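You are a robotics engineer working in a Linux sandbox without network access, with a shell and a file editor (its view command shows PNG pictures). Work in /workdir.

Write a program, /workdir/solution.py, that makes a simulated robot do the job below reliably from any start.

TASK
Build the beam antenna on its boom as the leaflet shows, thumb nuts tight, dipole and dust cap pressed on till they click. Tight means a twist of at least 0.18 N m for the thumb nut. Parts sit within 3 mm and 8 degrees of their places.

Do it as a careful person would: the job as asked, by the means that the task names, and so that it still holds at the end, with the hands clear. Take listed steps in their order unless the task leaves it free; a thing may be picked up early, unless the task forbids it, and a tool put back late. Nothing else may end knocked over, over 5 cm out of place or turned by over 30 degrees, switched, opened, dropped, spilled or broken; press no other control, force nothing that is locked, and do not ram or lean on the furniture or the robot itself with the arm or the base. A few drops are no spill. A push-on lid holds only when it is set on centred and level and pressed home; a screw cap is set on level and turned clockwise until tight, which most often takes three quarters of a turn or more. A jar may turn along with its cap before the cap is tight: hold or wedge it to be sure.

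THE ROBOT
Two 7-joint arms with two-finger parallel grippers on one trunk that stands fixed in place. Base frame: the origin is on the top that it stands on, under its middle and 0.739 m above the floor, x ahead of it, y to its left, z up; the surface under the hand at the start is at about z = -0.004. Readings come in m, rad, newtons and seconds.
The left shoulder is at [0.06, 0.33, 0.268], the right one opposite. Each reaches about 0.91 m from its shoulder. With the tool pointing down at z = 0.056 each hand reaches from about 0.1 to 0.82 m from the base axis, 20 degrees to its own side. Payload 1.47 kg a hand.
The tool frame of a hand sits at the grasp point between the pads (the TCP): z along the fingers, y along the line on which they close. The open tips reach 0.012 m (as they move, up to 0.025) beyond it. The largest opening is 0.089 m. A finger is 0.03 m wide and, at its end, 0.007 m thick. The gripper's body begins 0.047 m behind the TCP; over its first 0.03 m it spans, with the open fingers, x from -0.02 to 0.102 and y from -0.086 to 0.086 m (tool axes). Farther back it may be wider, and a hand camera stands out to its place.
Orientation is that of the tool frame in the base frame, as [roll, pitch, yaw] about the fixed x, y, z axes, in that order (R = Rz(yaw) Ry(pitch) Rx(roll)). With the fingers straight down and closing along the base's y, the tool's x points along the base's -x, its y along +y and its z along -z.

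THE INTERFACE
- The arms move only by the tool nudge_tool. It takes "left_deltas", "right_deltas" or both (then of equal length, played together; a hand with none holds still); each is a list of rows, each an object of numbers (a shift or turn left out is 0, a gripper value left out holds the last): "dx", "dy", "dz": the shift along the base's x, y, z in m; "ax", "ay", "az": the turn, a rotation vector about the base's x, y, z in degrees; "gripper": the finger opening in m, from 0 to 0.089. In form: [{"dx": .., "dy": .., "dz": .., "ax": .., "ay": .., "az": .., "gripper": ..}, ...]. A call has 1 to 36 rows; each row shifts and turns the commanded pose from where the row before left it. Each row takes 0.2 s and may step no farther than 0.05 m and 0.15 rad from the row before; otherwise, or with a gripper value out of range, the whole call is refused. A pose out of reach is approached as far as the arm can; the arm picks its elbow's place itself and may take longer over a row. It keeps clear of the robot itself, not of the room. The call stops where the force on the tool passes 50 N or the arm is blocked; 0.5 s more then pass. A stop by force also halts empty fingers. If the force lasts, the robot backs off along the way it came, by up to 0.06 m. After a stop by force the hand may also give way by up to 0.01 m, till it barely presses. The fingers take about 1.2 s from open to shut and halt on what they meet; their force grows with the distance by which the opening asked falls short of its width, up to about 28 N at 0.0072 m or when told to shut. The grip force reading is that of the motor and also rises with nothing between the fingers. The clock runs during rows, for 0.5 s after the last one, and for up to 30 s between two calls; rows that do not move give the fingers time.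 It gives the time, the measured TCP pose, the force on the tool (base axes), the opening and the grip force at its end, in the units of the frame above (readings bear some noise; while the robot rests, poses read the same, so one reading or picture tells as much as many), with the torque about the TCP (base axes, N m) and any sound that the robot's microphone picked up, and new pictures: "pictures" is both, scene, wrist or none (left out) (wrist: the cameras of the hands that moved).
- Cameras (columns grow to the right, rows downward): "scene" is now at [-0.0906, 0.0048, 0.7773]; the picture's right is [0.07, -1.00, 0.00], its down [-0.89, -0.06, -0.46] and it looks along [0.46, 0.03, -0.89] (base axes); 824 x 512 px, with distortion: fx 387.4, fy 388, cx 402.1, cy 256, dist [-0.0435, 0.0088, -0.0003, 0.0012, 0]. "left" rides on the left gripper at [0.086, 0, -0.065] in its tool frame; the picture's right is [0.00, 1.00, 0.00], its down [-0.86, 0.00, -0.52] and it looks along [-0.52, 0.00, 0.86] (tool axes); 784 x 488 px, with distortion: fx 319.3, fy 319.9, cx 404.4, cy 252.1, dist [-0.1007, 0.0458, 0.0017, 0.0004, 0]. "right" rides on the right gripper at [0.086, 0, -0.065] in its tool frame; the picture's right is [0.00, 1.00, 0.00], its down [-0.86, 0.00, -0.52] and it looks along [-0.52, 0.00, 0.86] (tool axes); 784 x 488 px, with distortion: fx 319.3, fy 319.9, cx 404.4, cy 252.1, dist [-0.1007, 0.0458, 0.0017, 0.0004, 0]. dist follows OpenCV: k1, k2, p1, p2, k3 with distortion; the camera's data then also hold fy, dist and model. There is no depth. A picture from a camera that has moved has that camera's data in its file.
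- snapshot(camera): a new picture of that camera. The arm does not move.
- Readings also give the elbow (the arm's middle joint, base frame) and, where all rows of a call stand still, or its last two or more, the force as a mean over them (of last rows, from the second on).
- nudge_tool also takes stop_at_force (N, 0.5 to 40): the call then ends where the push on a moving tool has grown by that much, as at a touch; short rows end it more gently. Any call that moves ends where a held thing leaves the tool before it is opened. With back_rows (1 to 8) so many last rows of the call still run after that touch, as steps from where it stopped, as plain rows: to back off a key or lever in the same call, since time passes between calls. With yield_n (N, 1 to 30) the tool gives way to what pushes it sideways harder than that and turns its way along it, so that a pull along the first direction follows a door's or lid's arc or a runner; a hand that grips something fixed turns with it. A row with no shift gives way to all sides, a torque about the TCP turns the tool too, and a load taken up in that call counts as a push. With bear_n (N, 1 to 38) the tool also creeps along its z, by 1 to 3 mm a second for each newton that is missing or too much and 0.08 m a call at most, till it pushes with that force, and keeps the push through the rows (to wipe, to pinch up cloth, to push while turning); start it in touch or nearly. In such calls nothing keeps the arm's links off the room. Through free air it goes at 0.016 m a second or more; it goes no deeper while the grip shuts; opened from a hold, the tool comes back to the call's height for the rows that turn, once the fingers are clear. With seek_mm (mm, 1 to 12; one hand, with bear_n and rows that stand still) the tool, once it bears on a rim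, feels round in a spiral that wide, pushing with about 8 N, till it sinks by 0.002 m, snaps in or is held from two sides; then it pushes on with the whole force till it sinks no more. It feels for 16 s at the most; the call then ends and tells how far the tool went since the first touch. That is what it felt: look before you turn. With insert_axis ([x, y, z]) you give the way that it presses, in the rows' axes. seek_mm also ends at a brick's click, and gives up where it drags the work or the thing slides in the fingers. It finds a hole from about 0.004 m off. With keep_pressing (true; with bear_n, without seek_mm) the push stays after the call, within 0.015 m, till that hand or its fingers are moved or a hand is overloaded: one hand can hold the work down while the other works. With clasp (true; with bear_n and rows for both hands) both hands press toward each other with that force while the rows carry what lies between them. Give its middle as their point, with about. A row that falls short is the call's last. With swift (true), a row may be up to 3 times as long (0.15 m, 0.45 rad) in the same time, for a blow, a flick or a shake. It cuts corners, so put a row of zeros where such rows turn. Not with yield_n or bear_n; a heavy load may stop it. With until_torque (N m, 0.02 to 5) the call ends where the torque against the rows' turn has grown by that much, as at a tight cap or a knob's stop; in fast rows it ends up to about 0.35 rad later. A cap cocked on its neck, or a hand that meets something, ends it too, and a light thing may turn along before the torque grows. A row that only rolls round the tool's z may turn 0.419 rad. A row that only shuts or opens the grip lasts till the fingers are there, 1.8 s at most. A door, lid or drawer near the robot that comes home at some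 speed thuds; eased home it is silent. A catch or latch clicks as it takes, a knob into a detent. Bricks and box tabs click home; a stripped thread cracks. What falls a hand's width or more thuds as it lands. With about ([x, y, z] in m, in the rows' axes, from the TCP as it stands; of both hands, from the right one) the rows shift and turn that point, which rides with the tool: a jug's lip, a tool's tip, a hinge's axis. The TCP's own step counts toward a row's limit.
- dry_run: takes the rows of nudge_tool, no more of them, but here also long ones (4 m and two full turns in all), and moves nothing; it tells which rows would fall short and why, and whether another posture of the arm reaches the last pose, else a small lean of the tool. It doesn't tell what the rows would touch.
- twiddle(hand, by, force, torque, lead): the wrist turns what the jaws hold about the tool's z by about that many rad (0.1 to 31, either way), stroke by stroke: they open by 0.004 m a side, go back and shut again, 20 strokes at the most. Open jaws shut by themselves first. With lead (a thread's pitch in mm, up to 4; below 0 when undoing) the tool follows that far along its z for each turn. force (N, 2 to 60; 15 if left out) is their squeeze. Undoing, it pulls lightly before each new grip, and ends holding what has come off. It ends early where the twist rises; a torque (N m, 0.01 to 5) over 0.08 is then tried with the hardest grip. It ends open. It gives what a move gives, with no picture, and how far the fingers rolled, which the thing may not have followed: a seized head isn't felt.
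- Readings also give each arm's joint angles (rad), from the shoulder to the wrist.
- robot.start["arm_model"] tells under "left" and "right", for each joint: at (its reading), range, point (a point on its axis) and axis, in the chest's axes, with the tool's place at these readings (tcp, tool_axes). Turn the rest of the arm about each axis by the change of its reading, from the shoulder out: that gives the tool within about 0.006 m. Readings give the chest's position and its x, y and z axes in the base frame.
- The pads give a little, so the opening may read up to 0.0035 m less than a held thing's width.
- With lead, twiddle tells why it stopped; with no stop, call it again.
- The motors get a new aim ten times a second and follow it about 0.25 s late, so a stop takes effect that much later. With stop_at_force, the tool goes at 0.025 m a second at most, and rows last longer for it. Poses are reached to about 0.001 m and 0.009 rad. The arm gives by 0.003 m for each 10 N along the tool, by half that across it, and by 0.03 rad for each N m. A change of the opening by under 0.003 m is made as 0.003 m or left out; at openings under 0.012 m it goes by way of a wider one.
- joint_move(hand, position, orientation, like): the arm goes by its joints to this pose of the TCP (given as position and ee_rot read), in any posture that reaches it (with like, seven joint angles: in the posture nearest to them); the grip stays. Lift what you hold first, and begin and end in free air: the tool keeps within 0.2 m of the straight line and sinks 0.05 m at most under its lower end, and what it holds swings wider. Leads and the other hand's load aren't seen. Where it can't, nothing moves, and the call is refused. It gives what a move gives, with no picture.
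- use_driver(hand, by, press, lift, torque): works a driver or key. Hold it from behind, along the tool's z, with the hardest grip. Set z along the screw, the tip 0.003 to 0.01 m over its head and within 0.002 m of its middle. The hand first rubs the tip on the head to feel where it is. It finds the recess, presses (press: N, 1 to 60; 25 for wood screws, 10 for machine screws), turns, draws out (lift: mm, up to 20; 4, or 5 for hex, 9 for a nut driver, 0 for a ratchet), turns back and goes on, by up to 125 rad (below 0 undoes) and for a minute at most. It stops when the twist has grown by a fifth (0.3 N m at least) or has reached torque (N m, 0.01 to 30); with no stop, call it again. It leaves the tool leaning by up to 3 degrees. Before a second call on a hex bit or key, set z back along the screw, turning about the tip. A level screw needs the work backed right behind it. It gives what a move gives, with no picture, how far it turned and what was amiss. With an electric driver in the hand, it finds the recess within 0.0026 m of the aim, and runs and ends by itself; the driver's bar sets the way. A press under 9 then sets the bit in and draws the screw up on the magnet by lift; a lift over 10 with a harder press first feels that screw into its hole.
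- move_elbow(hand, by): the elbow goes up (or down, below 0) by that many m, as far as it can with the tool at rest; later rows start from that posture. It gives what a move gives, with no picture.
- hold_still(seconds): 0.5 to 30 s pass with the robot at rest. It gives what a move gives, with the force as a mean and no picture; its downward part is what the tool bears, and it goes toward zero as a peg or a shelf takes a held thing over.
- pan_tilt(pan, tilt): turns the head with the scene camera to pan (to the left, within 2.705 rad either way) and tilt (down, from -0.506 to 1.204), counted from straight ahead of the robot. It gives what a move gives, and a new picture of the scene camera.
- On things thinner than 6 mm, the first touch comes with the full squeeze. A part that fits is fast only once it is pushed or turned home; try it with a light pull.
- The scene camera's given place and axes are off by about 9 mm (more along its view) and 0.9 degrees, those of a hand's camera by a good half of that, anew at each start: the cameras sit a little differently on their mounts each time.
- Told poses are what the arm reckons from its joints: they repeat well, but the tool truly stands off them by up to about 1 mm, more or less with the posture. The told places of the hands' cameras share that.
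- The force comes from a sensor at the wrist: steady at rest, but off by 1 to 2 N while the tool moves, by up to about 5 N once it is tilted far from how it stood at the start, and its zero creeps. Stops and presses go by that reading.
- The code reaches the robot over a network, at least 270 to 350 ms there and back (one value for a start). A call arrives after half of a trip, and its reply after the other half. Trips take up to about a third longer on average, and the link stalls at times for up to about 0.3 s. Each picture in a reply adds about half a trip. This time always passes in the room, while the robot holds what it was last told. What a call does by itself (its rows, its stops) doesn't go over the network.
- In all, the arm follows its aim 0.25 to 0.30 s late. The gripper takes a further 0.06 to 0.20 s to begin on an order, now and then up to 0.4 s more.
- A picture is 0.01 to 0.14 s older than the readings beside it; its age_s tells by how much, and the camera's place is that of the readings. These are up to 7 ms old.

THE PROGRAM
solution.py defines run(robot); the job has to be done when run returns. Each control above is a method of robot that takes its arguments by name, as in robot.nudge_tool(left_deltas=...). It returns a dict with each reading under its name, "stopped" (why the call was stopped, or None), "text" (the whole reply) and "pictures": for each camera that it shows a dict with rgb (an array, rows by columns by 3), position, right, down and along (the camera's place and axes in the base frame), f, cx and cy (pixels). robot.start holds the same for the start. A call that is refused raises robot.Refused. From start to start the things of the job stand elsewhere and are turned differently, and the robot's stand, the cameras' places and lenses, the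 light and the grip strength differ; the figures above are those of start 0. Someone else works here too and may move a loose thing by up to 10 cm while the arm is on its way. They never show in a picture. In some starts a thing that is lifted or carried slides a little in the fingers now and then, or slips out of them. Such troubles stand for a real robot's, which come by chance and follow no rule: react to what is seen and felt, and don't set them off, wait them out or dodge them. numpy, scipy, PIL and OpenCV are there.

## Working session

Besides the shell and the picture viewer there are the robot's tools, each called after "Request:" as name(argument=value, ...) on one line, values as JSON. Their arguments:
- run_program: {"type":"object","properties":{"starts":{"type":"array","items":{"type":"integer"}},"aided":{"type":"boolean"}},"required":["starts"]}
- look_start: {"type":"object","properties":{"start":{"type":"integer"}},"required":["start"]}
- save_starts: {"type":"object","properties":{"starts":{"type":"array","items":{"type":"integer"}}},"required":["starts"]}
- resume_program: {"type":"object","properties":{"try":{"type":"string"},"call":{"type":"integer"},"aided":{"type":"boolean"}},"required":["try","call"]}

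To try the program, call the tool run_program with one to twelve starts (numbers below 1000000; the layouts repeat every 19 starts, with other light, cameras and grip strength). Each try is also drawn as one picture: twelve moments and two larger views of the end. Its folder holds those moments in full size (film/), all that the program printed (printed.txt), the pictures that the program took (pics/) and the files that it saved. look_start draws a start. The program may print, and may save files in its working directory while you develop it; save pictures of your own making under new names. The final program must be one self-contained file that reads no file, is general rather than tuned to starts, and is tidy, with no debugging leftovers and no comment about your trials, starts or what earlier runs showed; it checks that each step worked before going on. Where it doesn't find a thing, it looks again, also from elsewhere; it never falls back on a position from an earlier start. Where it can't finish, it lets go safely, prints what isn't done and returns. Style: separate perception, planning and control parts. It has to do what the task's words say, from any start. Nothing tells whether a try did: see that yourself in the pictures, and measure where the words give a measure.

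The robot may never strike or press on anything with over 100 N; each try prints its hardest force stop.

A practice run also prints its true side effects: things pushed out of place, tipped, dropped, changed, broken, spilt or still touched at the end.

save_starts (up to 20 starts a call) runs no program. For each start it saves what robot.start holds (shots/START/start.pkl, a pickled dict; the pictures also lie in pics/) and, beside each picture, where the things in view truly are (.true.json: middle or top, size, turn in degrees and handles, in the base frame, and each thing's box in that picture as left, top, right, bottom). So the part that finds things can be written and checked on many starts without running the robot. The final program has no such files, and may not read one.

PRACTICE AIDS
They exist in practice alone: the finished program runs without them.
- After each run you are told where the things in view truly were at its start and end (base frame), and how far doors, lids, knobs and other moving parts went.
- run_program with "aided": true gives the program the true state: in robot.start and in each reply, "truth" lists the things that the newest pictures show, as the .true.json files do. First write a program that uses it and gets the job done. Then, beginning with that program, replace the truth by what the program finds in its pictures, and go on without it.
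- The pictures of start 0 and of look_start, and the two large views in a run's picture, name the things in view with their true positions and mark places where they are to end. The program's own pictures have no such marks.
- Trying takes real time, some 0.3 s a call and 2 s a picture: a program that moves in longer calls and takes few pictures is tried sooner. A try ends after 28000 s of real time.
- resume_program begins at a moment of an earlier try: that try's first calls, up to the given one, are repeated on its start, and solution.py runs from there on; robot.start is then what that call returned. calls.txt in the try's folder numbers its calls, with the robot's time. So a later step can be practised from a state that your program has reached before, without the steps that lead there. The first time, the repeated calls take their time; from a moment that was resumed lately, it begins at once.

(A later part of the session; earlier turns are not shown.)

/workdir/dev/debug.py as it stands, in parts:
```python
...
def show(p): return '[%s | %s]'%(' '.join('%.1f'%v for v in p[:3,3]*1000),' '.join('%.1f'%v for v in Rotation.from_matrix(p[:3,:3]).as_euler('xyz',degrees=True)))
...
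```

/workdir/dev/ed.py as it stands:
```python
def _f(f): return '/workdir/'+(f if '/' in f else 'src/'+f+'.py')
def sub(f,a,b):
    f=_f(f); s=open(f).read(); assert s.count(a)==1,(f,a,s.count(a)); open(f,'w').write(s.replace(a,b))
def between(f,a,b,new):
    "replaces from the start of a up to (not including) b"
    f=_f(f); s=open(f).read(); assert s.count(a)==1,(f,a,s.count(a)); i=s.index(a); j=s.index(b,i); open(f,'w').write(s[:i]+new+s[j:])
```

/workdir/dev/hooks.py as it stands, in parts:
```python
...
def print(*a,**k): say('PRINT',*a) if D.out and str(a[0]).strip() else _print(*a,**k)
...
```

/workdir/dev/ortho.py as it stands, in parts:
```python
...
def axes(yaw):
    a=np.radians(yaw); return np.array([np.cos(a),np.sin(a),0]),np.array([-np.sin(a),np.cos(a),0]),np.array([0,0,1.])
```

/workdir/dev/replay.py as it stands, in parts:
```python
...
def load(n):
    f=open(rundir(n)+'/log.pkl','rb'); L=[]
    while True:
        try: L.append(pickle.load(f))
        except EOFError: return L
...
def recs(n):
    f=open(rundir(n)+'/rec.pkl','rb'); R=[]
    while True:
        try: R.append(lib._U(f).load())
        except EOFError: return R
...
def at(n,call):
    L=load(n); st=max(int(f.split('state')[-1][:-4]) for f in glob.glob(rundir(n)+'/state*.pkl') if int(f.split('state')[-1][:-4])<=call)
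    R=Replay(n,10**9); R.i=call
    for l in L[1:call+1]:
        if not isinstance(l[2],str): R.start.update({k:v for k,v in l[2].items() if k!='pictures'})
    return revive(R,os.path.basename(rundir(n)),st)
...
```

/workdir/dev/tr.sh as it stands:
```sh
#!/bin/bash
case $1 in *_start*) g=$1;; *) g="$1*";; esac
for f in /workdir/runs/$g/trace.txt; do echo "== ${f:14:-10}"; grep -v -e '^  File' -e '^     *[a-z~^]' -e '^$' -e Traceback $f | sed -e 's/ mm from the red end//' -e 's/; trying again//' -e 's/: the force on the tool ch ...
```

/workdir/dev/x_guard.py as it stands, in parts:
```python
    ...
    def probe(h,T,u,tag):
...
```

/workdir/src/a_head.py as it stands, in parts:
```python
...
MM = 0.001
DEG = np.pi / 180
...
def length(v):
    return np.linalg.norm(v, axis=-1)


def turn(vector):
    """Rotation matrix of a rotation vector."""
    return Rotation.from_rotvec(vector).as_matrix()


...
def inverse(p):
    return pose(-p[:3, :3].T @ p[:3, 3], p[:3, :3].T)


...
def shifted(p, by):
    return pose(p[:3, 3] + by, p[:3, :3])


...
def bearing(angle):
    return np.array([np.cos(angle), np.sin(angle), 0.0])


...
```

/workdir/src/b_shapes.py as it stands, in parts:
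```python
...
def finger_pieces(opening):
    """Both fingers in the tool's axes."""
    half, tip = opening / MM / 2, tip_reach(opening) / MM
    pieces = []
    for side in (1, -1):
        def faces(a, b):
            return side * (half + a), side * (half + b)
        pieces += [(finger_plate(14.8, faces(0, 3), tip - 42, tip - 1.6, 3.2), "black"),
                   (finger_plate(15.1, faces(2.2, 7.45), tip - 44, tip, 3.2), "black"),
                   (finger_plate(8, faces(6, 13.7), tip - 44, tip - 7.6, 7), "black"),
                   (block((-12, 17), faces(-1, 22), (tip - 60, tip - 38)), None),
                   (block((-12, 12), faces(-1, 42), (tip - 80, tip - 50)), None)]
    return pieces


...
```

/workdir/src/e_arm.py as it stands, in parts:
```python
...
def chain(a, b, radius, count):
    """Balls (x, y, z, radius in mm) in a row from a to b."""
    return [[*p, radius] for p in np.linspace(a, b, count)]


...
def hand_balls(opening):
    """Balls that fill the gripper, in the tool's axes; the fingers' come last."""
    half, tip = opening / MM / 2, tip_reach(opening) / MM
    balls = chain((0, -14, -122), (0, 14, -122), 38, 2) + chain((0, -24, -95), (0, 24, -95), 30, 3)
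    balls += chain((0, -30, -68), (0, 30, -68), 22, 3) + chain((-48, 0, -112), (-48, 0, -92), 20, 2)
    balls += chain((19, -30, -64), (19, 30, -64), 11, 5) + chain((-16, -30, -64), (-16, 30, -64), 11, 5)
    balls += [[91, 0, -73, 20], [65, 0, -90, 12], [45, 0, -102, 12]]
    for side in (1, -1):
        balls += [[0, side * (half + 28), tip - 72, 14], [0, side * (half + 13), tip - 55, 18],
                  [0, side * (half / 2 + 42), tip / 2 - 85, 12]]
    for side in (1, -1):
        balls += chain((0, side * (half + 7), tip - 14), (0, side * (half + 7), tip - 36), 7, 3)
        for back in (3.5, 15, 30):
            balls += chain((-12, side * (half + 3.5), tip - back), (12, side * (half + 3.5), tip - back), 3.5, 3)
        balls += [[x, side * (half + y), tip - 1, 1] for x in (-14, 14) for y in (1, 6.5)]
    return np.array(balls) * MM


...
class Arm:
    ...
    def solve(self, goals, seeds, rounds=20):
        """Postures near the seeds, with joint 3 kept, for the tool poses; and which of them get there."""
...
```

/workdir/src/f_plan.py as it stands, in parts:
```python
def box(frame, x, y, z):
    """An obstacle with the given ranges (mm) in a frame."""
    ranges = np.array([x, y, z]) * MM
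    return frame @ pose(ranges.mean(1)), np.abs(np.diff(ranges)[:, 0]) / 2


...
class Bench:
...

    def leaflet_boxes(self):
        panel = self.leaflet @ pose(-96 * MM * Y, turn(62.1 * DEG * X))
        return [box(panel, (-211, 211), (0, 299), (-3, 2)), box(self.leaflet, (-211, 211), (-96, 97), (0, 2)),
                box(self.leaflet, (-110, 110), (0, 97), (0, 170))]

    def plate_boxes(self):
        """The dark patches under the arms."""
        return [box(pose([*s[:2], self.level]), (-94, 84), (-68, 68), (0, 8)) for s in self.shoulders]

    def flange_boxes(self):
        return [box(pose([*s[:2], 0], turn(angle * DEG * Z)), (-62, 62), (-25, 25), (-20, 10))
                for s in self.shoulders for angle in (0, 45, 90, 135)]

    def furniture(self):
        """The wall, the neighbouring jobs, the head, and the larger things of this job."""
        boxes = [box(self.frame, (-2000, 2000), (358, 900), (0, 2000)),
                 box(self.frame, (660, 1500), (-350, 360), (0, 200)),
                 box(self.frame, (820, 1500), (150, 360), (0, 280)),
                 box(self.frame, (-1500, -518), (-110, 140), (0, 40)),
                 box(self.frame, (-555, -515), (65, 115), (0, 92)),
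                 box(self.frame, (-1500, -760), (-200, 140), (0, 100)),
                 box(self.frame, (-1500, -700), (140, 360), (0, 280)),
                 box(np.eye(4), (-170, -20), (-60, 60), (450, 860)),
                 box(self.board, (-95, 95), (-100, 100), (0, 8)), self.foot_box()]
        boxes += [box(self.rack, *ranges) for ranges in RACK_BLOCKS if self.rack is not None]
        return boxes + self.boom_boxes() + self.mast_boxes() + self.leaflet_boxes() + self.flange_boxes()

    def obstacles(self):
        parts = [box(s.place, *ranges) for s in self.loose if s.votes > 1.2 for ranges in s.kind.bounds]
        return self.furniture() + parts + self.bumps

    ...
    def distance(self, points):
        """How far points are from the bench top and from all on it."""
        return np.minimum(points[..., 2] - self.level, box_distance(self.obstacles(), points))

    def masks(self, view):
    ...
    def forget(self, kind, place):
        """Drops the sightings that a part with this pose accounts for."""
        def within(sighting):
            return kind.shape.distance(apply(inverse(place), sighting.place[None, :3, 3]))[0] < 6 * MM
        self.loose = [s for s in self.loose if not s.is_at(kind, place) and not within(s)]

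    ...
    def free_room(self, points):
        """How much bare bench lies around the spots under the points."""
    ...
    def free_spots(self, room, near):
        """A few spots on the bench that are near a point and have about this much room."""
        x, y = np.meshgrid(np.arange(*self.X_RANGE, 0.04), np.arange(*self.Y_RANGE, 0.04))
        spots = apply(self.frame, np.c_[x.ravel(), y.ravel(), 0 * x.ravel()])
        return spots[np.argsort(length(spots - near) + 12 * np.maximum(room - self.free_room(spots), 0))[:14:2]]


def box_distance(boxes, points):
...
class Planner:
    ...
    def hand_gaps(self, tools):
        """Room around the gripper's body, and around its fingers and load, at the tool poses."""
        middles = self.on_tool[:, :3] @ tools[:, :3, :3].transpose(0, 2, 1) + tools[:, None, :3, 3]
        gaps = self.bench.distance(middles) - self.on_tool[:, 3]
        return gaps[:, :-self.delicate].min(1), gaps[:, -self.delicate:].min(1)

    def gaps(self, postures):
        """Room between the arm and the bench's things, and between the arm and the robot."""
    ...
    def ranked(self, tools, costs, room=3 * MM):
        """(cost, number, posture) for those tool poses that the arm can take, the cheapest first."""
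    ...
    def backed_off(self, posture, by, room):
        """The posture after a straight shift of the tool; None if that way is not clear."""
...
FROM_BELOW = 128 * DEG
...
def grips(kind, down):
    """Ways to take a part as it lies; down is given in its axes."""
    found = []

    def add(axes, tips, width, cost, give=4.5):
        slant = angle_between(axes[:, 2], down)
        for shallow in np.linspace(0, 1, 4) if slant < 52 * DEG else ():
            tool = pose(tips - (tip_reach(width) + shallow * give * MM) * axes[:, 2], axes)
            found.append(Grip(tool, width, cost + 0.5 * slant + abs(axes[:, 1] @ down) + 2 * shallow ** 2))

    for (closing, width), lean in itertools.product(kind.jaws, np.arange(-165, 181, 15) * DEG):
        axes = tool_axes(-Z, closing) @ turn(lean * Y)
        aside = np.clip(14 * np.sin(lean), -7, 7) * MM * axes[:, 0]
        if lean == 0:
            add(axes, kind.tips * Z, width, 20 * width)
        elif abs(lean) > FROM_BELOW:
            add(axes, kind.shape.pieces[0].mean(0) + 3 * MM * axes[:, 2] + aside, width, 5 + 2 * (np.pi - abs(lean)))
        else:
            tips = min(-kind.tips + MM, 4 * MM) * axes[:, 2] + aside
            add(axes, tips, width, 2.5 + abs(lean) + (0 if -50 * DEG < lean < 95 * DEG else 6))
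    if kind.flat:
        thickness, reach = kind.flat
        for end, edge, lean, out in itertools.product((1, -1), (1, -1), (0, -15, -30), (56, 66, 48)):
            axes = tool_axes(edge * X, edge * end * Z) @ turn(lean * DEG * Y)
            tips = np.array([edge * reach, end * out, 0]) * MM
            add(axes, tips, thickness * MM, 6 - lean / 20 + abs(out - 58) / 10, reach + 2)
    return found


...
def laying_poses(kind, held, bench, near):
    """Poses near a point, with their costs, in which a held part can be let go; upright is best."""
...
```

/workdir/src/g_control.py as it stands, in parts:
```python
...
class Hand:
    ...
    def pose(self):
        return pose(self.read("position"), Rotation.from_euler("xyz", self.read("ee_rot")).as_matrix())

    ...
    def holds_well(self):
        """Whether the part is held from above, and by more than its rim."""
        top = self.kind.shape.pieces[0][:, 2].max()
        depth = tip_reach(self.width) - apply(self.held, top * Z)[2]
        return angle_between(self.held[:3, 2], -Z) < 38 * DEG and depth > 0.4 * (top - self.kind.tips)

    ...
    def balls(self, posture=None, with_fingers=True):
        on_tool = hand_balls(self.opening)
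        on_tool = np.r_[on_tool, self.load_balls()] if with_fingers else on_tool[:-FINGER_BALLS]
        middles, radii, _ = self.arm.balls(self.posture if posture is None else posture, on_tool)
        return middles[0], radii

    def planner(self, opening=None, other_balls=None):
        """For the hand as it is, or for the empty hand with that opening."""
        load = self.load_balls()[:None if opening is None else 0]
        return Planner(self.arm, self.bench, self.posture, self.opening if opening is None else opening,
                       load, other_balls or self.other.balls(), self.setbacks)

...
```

```bash
cd /workdir/dev; cat > e1.py <<'EOF'
from ed import *
between('e_arm','    balls += chain((19, -30, -64)','    for side in (1, -1):\n        balls += chain((0, side * (half + 7)','''    balls += chain((15, -37, -59), (15, 37, -59), 11, 6) + chain((-14, -37, -59), (-14, 37, -59), 11, 6)
    balls += [[91, 0, -76, 20], [66, 0, -98, 11], [48, 0, -110, 12], [0, -43, -164, 12]]
    knuckle = bearing(np.arccos((half - 9) / 55) - 26 * DEG)
    for side in (1, -1):
        balls += [[0, side * (half + 26), tip - 62, 11], [0, side * (half + 11), tip - 53, 16]]
        balls += [[0, side * (35 + out * knuckle[0]), out * knuckle[1] - 91, 9] for out in (34, 49)]
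''')
between('f_plan','    def flange_boxes(self):','    def furniture(self):','')
sub('f_plan',' + self.leaflet_boxes() + self.flange_boxes()\n',' + self.leaflet_boxes(130)\n')
between('f_plan','    def leaflet_boxes(self):','    def plate_boxes','''    def leaflet_boxes(self, depth=3):
        """The leaflet's stand, with its slanting panel taken to be this thick."""
        panel = self.leaflet @ pose(-96 * MM * Y, turn(62.1 * DEG * X))
        return [box(panel, (-211, 211), (0, 299), (-depth, 2)), box(self.leaflet, (-211, 211), (-96, 97), (0, 2)),
                box(self.leaflet, (-110, 110), (0, 97), (0, 170))]

''')
sub('f_plan','''        """How far points are from the bench top and from all on it."""
        return np.minimum(points[..., 2] - self.level, box_distance(self.obstacles(), points))
''','''        """How far points are from the bench top, from all on it, and from the zones that the robot keeps free around its feet."""
        zone = np.interp(points[..., 2] / MM, (0, 25, 40, 100, 135, 200), (65, 69, 79, 76, 55, -200)) * MM
        return np.min([points[..., 2] - self.level, box_distance(self.obstacles(), points)]
                      + [length((points - shoulder)[..., :2]) - zone for shoulder in self.shoulders], 0)
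''')
sub('f_plan','if slant < 52 * DEG else ()','if slant < 62 * DEG else ()')
sub('f_plan','''        aside = np.clip(14 * np.sin(lean), -7, 7) * MM * axes[:, 0]
''','''        most = 7 if abs(lean) > FROM_BELOW else 9
        aside = np.clip(14 * np.sin(lean), -most, most) * MM * axes[:, 0]
''')
EOF
python e1.py; cat > t.py <<'EOF'
from t_cap import *
j=at('022_start45',961); b=j.scout.bench
O=pickle.load(open('/workdir/runs/024_start45/probe.pkl','rb')); H=dict(zip(('left','right'),j.hands)); b.loose=[]; b.board=shifted(b.board,-Z)
res={}
for tag,h,op,T,w,q0,qo in O:
    if T is None or 'ulder' in w: continue
    hand=H[h]; q,ok=hand.arm.solve(T,q0,60)
    P=hand.planner(op,hand.other.balls(qo)); tb,tr=P.gaps(q)
    res.setdefault((h,w[-8:]),[]).append((tag,round(tb[0]/MM),round(tr[0]/MM) if ok[0] else None))
for k,v in res.items(): print(k,[x for x in v if x[1]>1 and (x[2] is None or x[2]>4)])
for n,i,h in (('018_start1',703,'right'),('020_start21',132,'right'),('021_start26',397,'right'),('022_start45',966,'left'),('022_start45',1003,'left'),('022_start45',1078,'left'),('022_start48',292,'left')):
    R=load(n)[i][2]; T=pose(R[h+'_position'],Rotation.from_euler('xyz',R[h+'_ee_rot']).as_matrix()); P=H[h].planner(R[h+'_opening'])
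    print(n,i,np.ravel(P.hand_gaps(np.array([T,T@pose(5*MM*Z)])))/MM)
EOF
python t.py
```

```text
('left', 'ther arm') [((90, 0, 0.06), 60, 8), ((90, 0, 0.12), 69, 9), ((90, 15, 0.06), 37, 7), ((90, 0, 0.12), 57, 9), ((90, 15, 0.06), 16, 8), ((180, 0, 0.06), 60, 5)]
('left', "t's body") [((0, 30, 0.015), 2, 9), ((0, 60, 0.12), 8, 9), ((0, 30, 0.015), 6, 8), ((0, 45, 0.06), 2, 29), ((0, 60, 0.06), 2, 32), ((0, 60, 0.12), 10, 5), ((90, 60, 0.12), 8, 7), ((180, 15, 0.015), 8, 10), ((180, 30, 0.015), 8, 6), ((180, 30, 0.015), 8, 6), ((180, 45, 0.015), 3, 13), ((180, 60, 0.06), 3, 18)]
('right', "t's body") [((0, 0, 0.12), 42, None), ((0, 30, 0.12), 5, 17), ((0, 45, 0.12), 7, 17), ((0, 60, 0.12), 7, 17), ((0, 0, 0.12), 50, None), ((0, 15, 0.06), 3, None), ((0, 30, 0.015), 5, 26), ((0, 30, 0.06), 2, 32), ((0, 30, 0.12), 8, 20), ((0, 45, 0.06), 2, 32), ((0, 45, 0.12), 10, 19), ((0, 60, 0.06), 2, 31), ((0, 60, 0.12), 9, 19), ((90, 0, 0.12), 46, None), ((90, 15, 0.06), 8, None), ((90, 15, 0.12), 26, 9), ((90, 30, 0.12), 9, 10), ((90, 45, 0.12), 7, 16), ((90, 60, 0.12), 7, 16), ((90, 0, 0.12), 41, None), ((90, 15, 0.06), 2, None), ((90, 15, 0.12), 22, 9), ((90, 30, 0.12), 21, 17), ((90, 45, 0.12), 35, 17), ((90, 60, 0.12), 21, 16), ((180, 0, 0.06), 60, None), ((180, 15, 0.015), 7, None), ((180, 15, 0.06), 49, 11), ((180, 15, 0.12), 64, 9), ((180, 30, 0.015), 8, None), ((180, 30, 0.06), 10, None), ((180, 0, 0.06), 60, None), ((180, 15, 0.06), 53, 11), ((180, 15, 0.12), 67, 8), ((180, 30, 0.06), 17, None), ((180, 30, 0.12), 38, 5), ((180, 45, 0.015), 3, None), ((180, 60, 0.015), 2, None), ((180, 60, 0.12), 45, None)]
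018_start1 703 [-0.85 -2.07  1.22 -2.32]
020_start21 132 [23.55 20.41  5.25  2.95]
021_start26 397 [15.29 12.64 -6.93 -9.47]
022_start45 966 [27.94 25.28  1.61  1.62]
022_start45 1003 [27.45 25.33  2.36 -0.36]
022_start45 1078 [23.96 24.99  2.41 -0.32]
022_start48 292 [ 8.    4.95 13.44 12.47]
```

```bash
cd /workdir/dev; cat > t_put.py <<'EOF'
from replay import *
def holding(n,call):
    j=at(n,call); r=[r for r in recs(n) if r[1]=='inspect' and r[0]<=call][-1]; L=load(n); h=[h for h in j.hands if h.side==L[r[0]][1]['camera']][0]
    h.kind,h.held=r[2],r[4]; h.width=min((w for _,w in h.kind.jaws),key=lambda w:abs(w-h.opening)); j.scout.bench.forget(h.kind,h.part); return j,h
if __name__=='__main__':
  for n,c in (('022_start48',427),('022_start52',297)):
    j,h=holding(n,c); b=j.scout.bench; print(show(h.held),h.holds_well())
    O=laying_poses(h.kind,h.held,b,h.arm.shoulder*[1,.4,0]+.2*X); P=h.planner(h.width+10*MM); tools=np.array([p@inverse(h.held) for p,_ in O])
    sp=b.free_spots(h.kind.shape.radius,h.arm.shoulder*[1,.4,0]+.2*X); print(sp[:,:2].ravel(),b.free_room(sp))
    body,f=P.hand_gaps(tools); print(len(O),np.sort(f)[::-1][::20]/MM)
    R=P.ranked(tools,[c for _,c in O],3*MM); print(len(R),[(round(c,1),P.backed_off(q,.05*Z,3*MM) is not None) for c,i,q in R[:10]])
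EOF
python t_put.py; ./tr.sh 022_start52 276 298
```

```text
[6.3 0.0 21.8 | -135.1 0.0 90.0] False
[0.34 0.17 0.33 0.21 0.38 0.13 0.33 0.25 0.35 0.05 0.42 0.17 0.41 0.21] [0.08 0.09 0.08 0.11 0.07 0.1  0.14]
540 [ 2.8   2.77  2.76  0.42  0.4   0.4   0.39  0.39  0.37 -1.23 -1.24 -1.71 -1.72 -1.73 -1.74 -1.74 -1.75 -3.59 -3.6  -3.6  -3.61 -3.62 -5.71 -5.73 -5.73 -5.74 -5.75]
0 []
[5.7 -0.1 18.0 | -164.9 0.0 89.9] True
[ 0.23  0.06  0.23  0.02  0.19  0.02  0.24 -0.02  0.16 -0.02  0.27  0.06  0.16 -0.06] [0.09 0.08 0.12 0.08 0.09 0.07 0.09]
480 [ 1.87  1.85  1.84 -0.48 -0.49 -0.5  -0.52 -0.54 -2.15 -2.16 -2.52 -2.54 -2.58 -2.6  -2.61 -4.48 -4.49 -4.5  -4.52 -4.54 -6.53 -6.54 -6.58 -6.6 ]
0 []
== 022_start52
276 424 on_seat 0.3 err [-0.5 -0.5 -0.3] yaw -90.0 tilt 0
276 424 ## build gold element 186
284 438 identify gold element [264.4 335.9 11.6 | -0.0 -0.0 -87.8] 0.93 err [ 0.4 -0.1 -1.4] yaw -88.0 tilt 0
284 438 take left grip(w12 lean15 c2.9) slant 15 spare 16
297 461 inspect SLID [ 2.5 -3.8 0.1] sup 0.86 open 12.0 err [2.9 0.3 2.6] yaw -88.0 tilt 0
297 461 ## put_down left
297 461 !! put_down left TROUBLE there is no place to lay the gold element down
298 463 PRINT there is no place to lay the gold element down
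298 463 ## put_down left
298 463 !! put_down left TROUBLE there is no place to lay the gold element down
```

```bash
cd /workdir && wc -l src/*.py && cat src/a_head.py src/b_shapes.py src/b_skinds.py
```

```text
    96 src/a_head.py
   222 src/b_shapes.py
    40 src/b_skinds.py
   199 src/c_view.py
   189 src/d_find.py
    35 src/d_scene.py
   115 src/e_arm.py
   447 src/f_plan.py
    40 src/f_seats.py
   199 src/g_control.py
   625 src/h_job.py
  2207 total
"""Builds the beam antenna: saddles, elements, thumb nuts, dipole and dust cap.

Parts of this file: geometry, shapes, perception, planning, control, the job.
Lengths are in metres, angles in radians, and poses are 4 x 4 matrices.
"""
import contextlib
import itertools

import cv2
import numpy as np
from scipy.spatial import ConvexHull
from scipy.spatial.transform import Rotation

# ======================================================================
# Geometry
# ======================================================================

MM = 0.001
DEG = np.pi / 180
X, Y, Z = np.eye(3)


def unit(v):
    v = np.asarray(v, float)
    return v / np.maximum(np.linalg.norm(v, axis=-1, keepdims=True), 1e-12)


def length(v):
    return np.linalg.norm(v, axis=-1)


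def turn(vector):
    """Rotation matrix of a rotation vector."""
    return Rotation.from_rotvec(vector).as_matrix()


def turn_vector(matrix):
    return Rotation.from_matrix(matrix).as_rotvec()


def angle_between(a, b):
    return np.arccos(np.clip((unit(a) * unit(b)).sum(-1), -1, 1))


def align(a, b):
    """The shortest rotation that takes direction a to direction b."""
    axis = np.cross(a, b)
    if length(axis) < 1e-9:
        axis = np.cross(a, [0.6, 0.48, 0.64])
    return turn(unit(axis) * angle_between(a, b))


def pose(place=(0, 0, 0), axes=np.eye(3)):
    matrix = np.eye(4)
    matrix[:3, :3], matrix[:3, 3] = axes, place
    return matrix


def inverse(p):
    return pose(-p[:3, :3].T @ p[:3, 3], p[:3, :3].T)


def apply(p, points):
    return np.asarray(points) @ p[:3, :3].T + p[:3, 3]


def shifted(p, by):
    return pose(p[:3, 3] + by, p[:3, :3])


def stepped(p, step):
    """The pose after a shift and a turn, both given in its own axes."""
    return p @ pose(step[:3], turn(step[3:]))


def step_between(a, b):
    d = inverse(a) @ b
    return np.r_[d[:3, 3], turn_vector(d[:3, :3])]


def levelled(p):
    """The pose with the axis that is nearest to upright set exactly so."""
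    axis = p[:3, np.abs(p[2, :3]).argmax()]
    return pose(p[:3, 3], align(axis * np.sign(axis[2]), Z) @ p[:3, :3])


def heading(v):
    return np.arctan2(v[1], v[0])


def bearing(angle):
    return np.array([np.cos(angle), np.sin(angle), 0.0])


def wrap(angle):
    return (angle + np.pi) % (2 * np.pi) - np.pi


# ======================================================================
# Shapes: what the things look like (measures in mm)
# ======================================================================

# Weights of red, green and blue that are higher on a material than around it.
TINTS = {
    "black": (-0.33, -0.34, -0.33),
    "white": (0.33, 0.34, 0.33),
    "brass": (0.6, 0.5, -0.95),
    "wood": (1.2, -0.2, -1.0),
    "orange": (0.9, -0.5, -0.4),
    "red": (0.8, -1.1, 0.3),
    "gold": (0.3, 0.7, -1.0),
    "green": (-1.0, 1.1, -0.1),
    "blue": (-0.9, -0.1, 1.0),
}


def block(x, y, z, rounding=0.0):
    """Corners of a block with the given ranges, its edges rounded."""
    corners = np.array(list(itertools.product(x, y, z)), float)
    if not rounding:
        return corners
    out = np.sign(corners - corners.mean(0))
    cuts = 0.586 * rounding * (1 - np.eye(3))
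    return (corners[:, None] - out[:, None] * cuts).reshape(-1, 3)


def rod(a, b, radius, sides=24):
    """Corners of a round bar from a to b."""
    angles = np.arange(sides) * 2 * np.pi / sides
    ring = np.c_[np.cos(angles), np.sin(angles), 0 * angles] @ align(Z, np.subtract(b, a)).T
    return np.r_[a + radius * ring, b + radius * ring]


class Shape:
    """Convex pieces, each of one material, with points sampled along their edges.

    A piece without a material hides others but gives no edges. A disc is
    (middle, outward axis, radius, material): a round patch of that material,
    or, with a negative radius, a hole in it.
    With top_only, just the face that is turned up to the light gives edges.
    """

    def __init__(self, pieces, discs=(), spacing=1.5, top_only=False):
        self.top_only = top_only
        self.pieces = [np.asarray(corners, float) * MM for corners, _ in pieces]
        self.materials = [material for _, material in pieces]
        self.corners = np.concatenate(self.pieces)
        self.radius = length(self.corners).max()
        hulls = [ConvexHull(p) for p in self.pieces]
        planes = [np.unique(h.equations.round(7), axis=0) for h in hulls]
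        self.planes = np.concatenate(planes)
        self.first_plane = np.cumsum([0] + [len(p) for p in planes[:-1]])
        rows = []
        for hull, material in zip(hulls, self.materials):
            if material:
                rows += self._edge_rows(hull, TINTS[material], spacing * MM)
        rows = np.array(rows)
        outside = rows[:, :3] + 0.2 * MM * unit(rows[:, 6:9] + rows[:, 9:12])
        rows = list(rows[self.distance(outside) > 0])
        for middle, axis, radius, material in discs:
            count = round(2 * np.pi * abs(radius) / 1.2)
            for spoke in rod(np.zeros(3), axis, 1.0, count)[:count]:
                rows.append(np.r_[(middle + radius * spoke) * MM, np.cross(axis, spoke),
                                  axis, spoke, TINTS[material], 1])
        rows = np.array(rows)
        self.points, self.along, self.face_a, self.face_b, self.tint = np.split(rows[:, :15], 5, 1)
        self.on_disc = rows[:, 15] > 0
        self.samples = self.points[::max(1, len(rows) // 40)]
        tints = np.array([TINTS.get(m, (0, 0, 0)) for m in self.materials])
        self.alike = (self.tint[:, None] == tints).all(2)

    @staticmethod
    def _edge_rows(hull, tint, spacing):
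        rows = []
        for i, neighbours in enumerate(hull.neighbors):
            for k, j in enumerate(neighbours):
                face_a, face_b = hull.equations[[i, j], :3]
                if j > i and face_a @ face_b < 0.9999:
                    a, b = hull.points[np.delete(hull.simplices[i], k)]
                    count = round(length(b - a) / spacing)
                    rows += [np.r_[a + (b - a) * (n + 0.5) / count, unit(b - a), face_a, face_b, tint, 0]
                             for n in range(count)]
        return rows

    def distance(self, points):
        """About how far points lie outside the shape."""
        heights = points @ self.planes[:, :3].T + self.planes[:, 3]
        return np.maximum.reduceat(heights, self.first_plane, 1).min(1)

    def crossings(self, eye, points):
        """Where the lines from eye (0) through points (1) enter each piece; inf for a miss."""
        height = self.planes[:, :3] @ eye + self.planes[:, 3]
        slope = (points - eye) @ self.planes[:, :3].T
        at = -height / np.where(np.abs(slope) < 1e-12, 1e-12, slope)
        enter = np.maximum.reduceat(np.where(slope < 0, at, 0), self.first_plane, 1)
        leave = np.minimum.reduceat(np.where(slope < 0, np.inf, at), self.first_plane, 1)
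        return np.where(enter < leave, enter, np.inf)

    def outline(self, place, eye):
        """Numbers of the edge points on the outline seen from eye, and their outward directions."""
        if self.top_only:
            up_a, up_b = self.face_a @ place[2, :3] > 0.707, self.face_b @ place[2, :3] > 0.707
            index = np.flatnonzero(up_a | (up_b & ~self.on_disc))
            return index, np.where(up_a[:, None], self.face_b, self.face_a)[index]
        eye = apply(inverse(place), eye)
        sight = unit(eye - self.points)
        facing_a, facing_b = (self.face_a * sight).sum(1), (self.face_b * sight).sum(1)
        index = np.flatnonzero(np.where(self.on_disc, facing_a > 0.3, facing_a * facing_b < 0))
        out = unit(np.cross(self.along[index], sight[index]))
        disc = self.on_disc[index]
        away = self.face_b[index] + ~disc[:, None] * self.face_a[index]
        out *= np.sign((out * away).sum(1))[:, None]
        beside = self.points[index] + 0.5 * MM * np.where(disc[:, None], self.face_a[index], out)
        at = self.crossings(eye, beside)
        hidden = (at < 1).any(1)
        blends = (np.isfinite(at) & self.alike[index]).any(1) & ~disc
        return index[~hidden & ~blends], out[~hidden & ~blends]


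def tip_reach(opening):
    """How far the finger tips stand beyond the TCP; they swing out on their links as they shut."""
    return np.sqrt(0.055 ** 2 - (opening / 2 - 0.009) ** 2) - 0.0297


def prism(profile, axis, ends):
    """Corners of a flat profile drawn out along an axis."""
    return np.array([np.insert(p, axis, end) for p in np.array(profile, float) for end in ends])


def finger_plate(half_width, faces, root, tip, rounding):
    arc = np.linspace(0, np.pi / 2, 4)
    profile = [(side * (half_width - rounding + rounding * np.cos(a)), tip - rounding + rounding * np.sin(a))
               for side in (1, -1) for a in arc]
    return prism(profile + [(half_width, root), (-half_width, root)], 1, faces)


def finger_pieces(opening):
    """Both fingers in the tool's axes."""
    half, tip = opening / MM / 2, tip_reach(opening) / MM
    pieces = []
    for side in (1, -1):
        def faces(a, b):
            return side * (half + a), side * (half + b)
        pieces += [(finger_plate(14.8, faces(0, 3), tip - 42, tip - 1.6, 3.2), "black"),
                   (finger_plate(15.1, faces(2.2, 7.45), tip - 44, tip, 3.2), "black"),
                   (finger_plate(8, faces(6, 13.7), tip - 44, tip - 7.6, 7), "black"),
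                   (block((-12, 17), faces(-1, 22), (tip - 60, tip - 38)), None),
                   (block((-12, 12), faces(-1, 42), (tip - 80, tip - 50)), None)]
    return pieces


STUD_PLACES = (-163, -8, 77, 162)
STUD_TOP = 96
BOOM_TOP = 70
SOCKET_PLACE = -88
SOCKET_TOP = 84.3
ELEMENT_LENGTHS = {"red": 186, "gold": 160, "green": 153, "blue": 146}


def boom_shape():
    """x runs from the red end to the black end; the origin is under the middle, on the bench."""
    return Shape([(block((-186.4, 186.2), (-9.85, 9.85), (BOOM_TOP - 0.3, BOOM_TOP)), "white"),
                  (block((-186.4, 186.2), (-9.3, 9.3), (50, BOOM_TOP - 0.3)), None),
                  (block((-193.7, -186.4), (-10.5, 10.5), (49.5, 70.5)), "red"),
                  (block((186.2, 193.1), (-10.5, 10.5), (49.5, 70.5)), "black"),
                  (block((SOCKET_PLACE - 14.6, SOCKET_PLACE + 14.8), (-19.6, 19.6), (BOOM_TOP, SOCKET_TOP), 1), "black"),
                  (block((-112.5, 107), (-59.6, 59.6), (0, 14.9), 2), "black"),
                  (rod((-3, 0, 15), (-3, 0, 50), 12, 12), None)]
                 + [(rod((x, 0, BOOM_TOP), (x, 0, STUD_TOP - 0.4), 2.8, 12), "white") for x in STUD_PLACES],
                 spacing=2.5)


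def saddle_shape():
    """Two legs that straddle the boom, and above them a groove along y."""
    pieces = [(block((-11.92, 11.92), (-14.9, 14.9), (-2.8, 6.5)), "black")]
    for side in (1, -1):
        leg = [(10.5, -2), (10.5, -8), (12, -9.8), (13.9, -9.8), (14.8, -8.3), (14.8, -2)]
        rib = [(6.3, 6), (6.3, 8.9), (8.2, 10.35), (10.85, 10.35), (11.87, 9), (11.87, 6)]
        pieces += [(prism(np.array(leg) * (side, 1), 0, (-11.8, 11.8)), "black"),
                   (prism(np.array(rib) * (side, 1), 1, (-14.8, 14.8)), "black")]
    return Shape(pieces, [(6.5 * Z, Z, 3.5, "black"), (-2.8 * Z, -Z, 3.5, "black")])


def dipole_shape():
    """A box with the plug below, the connector above and the loop along y."""
    pieces = [(block((-14.85, 14.85), (-20, 20), (-10.7, 9), 2.9), "white"),
              (block((-5.9, 5.9), (-9.9, 9.9), (-19.3, -9), 1), "brass"),
              (rod(8.9 * Z, 19 * Z, 6.9), None)]
    for side in (1, -1):
        bend = [(10.5 * np.cos(a), side * (72.4 + 10.5 * np.sin(a)), -0.2) for a in np.linspace(0, np.pi, 5)]
        path = np.array([(10.5, side * 19, -0.2)] + bend + [(-10.5, side * 19, -0.2)])
        pieces += [(rod(a, b, 1.8, 8), "white") for a, b in zip(path, path[1:])]
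    return Shape(pieces, [(19.1 * Z, Z, 6, "white")], spacing=2.5)


def element_shape(colour):
    half = ELEMENT_LENGTHS[colour] / 2 - 0.2
    return Shape([(block((-5.75, 5.75), (-half, half), (-4, 4)), colour)],
                 [(4 * side * Z, side * Z, -3.55, colour) for side in (1, -1)], spacing=2, top_only=True)


def nut_shape():
    """A wheel with a collar below."""
    return Shape([(rod(-2.5 * Z, 7.1 * Z, 12.5, 48), "brass"), (rod(-6.8 * Z, -2.5 * Z, 6.4), "brass")],
                 [(7.1 * Z, Z, 12.4, "white"), (-2.5 * Z, -Z, 12.4, "white"),
                  (7.1 * Z, Z, 3.4, "black"), (-6.8 * Z, -Z, 3.4, "black")])


BOOM = boom_shape()
SADDLE = saddle_shape()
DIPOLE = dipole_shape()
NUT = nut_shape()
CAP = Shape([(rod(-6.8 * Z, 6.8 * Z, 10.35, 48), "orange")], [(-6.8 * Z, -Z, 7.5, "black")])
LEAFLET = Shape([(prism([(-96, 2), (-95, 1), (43, 264), (44, 263)], 0, (-210, 210)), "white")], spacing=8)
RACK_BLOCKS = [((-100, 100), (-60, 60), (0, 6)), ((57, 93), (-23, 23), (6, 20)),
               ((-100, 50), (39, 51), (6, 18)), ((-100, 50), (-51, -39), (6, 18))]
RACK = Shape([(block(*ranges), "wood") for ranges in RACK_BLOCKS], spacing=5, top_only=True)
BOARD = Shape([(block((-95, 95), (-100, 100), (7.5, 8)), "white")], spacing=6)


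class Kind:
    """A sort of part.

    jaws lists the part's axes along which it can be gripped, each with its width;
    tips is the height of the finger tips over the part's origin in a grip from above;
    rests are the ways it can lie; spins is how many turns about z look the same (0: all);
    flat is the thickness of a long part's ends, and how far past their middle the tips reach from the edge;
    bounds are the ranges of boxes that hold the part between them.
    """

    def __init__(self, name, shape, colour, jaws, tips, rests, spins, flat=None, bounds=None):
        self.name, self.shape, self.colour, self.spins, self.flat = name, shape, colour, spins, flat
        self.jaws = [(side * axis, width * MM) for axis, width in jaws for side in (1, -1)]
        self.tips = tips * MM
        self.rests = [turn(np.multiply(rest, DEG)) for rest in rests]
        self.bounds = bounds or [np.c_[shape.corners.min(0), shape.corners.max(0)] / MM]
        self.long = shape.radius > 0.05

    def alikes(self, place):
        """The poses that cannot be told from this one."""
        count = self.spins or 24
        return [place @ pose(axes=turn(2 * np.pi * i / count * Z)) for i in range(count)]


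def round_jaws(width):
    return [(bearing(a * DEG), width) for a in range(0, 180, 15)]


SADDLES = Kind("saddle", SADDLE, "black", [(X, 24), (Y, 30)], -1.5,
               [(0, 0, 0), (0, 90, 0), (90, 0, 0), (180, 0, 0), (18, 0, 0)], 2)
NUTS = Kind("thumb nut", NUT, "brass", round_jaws(26), -4, [(0, 0, 0), (180, 0, 0), (35, 0, 0), (90, 0, 0)], 0)
CAPS = Kind("dust cap", CAP, "orange", round_jaws(21), -3.5, [(0, 0, 0), (180, 0, 0), (30, 0, 0), (90, 0, 0)], 0)
DIPOLES = Kind("dipole", DIPOLE, "white", [(X, 30)], -6.5,
               [(0, a, 0) for a in (0, 90, -90, 40, -40, 135, -135, 180)], 2, (4, 11),
               [((-15, 15), (-85, 85), (-11, 9.5)), ((-7, 7), (-7, 7), (-19, 19))])
ELEMENTS = [Kind(colour + " element", element_shape(colour), colour, [(X, 12)], -2.5,
                 [(0, 0, 0), (0, 90, 0)], 2, (8, 3)) for colour in ELEMENT_LENGTHS]
PUSH_FITS = DIPOLES, CAPS
```

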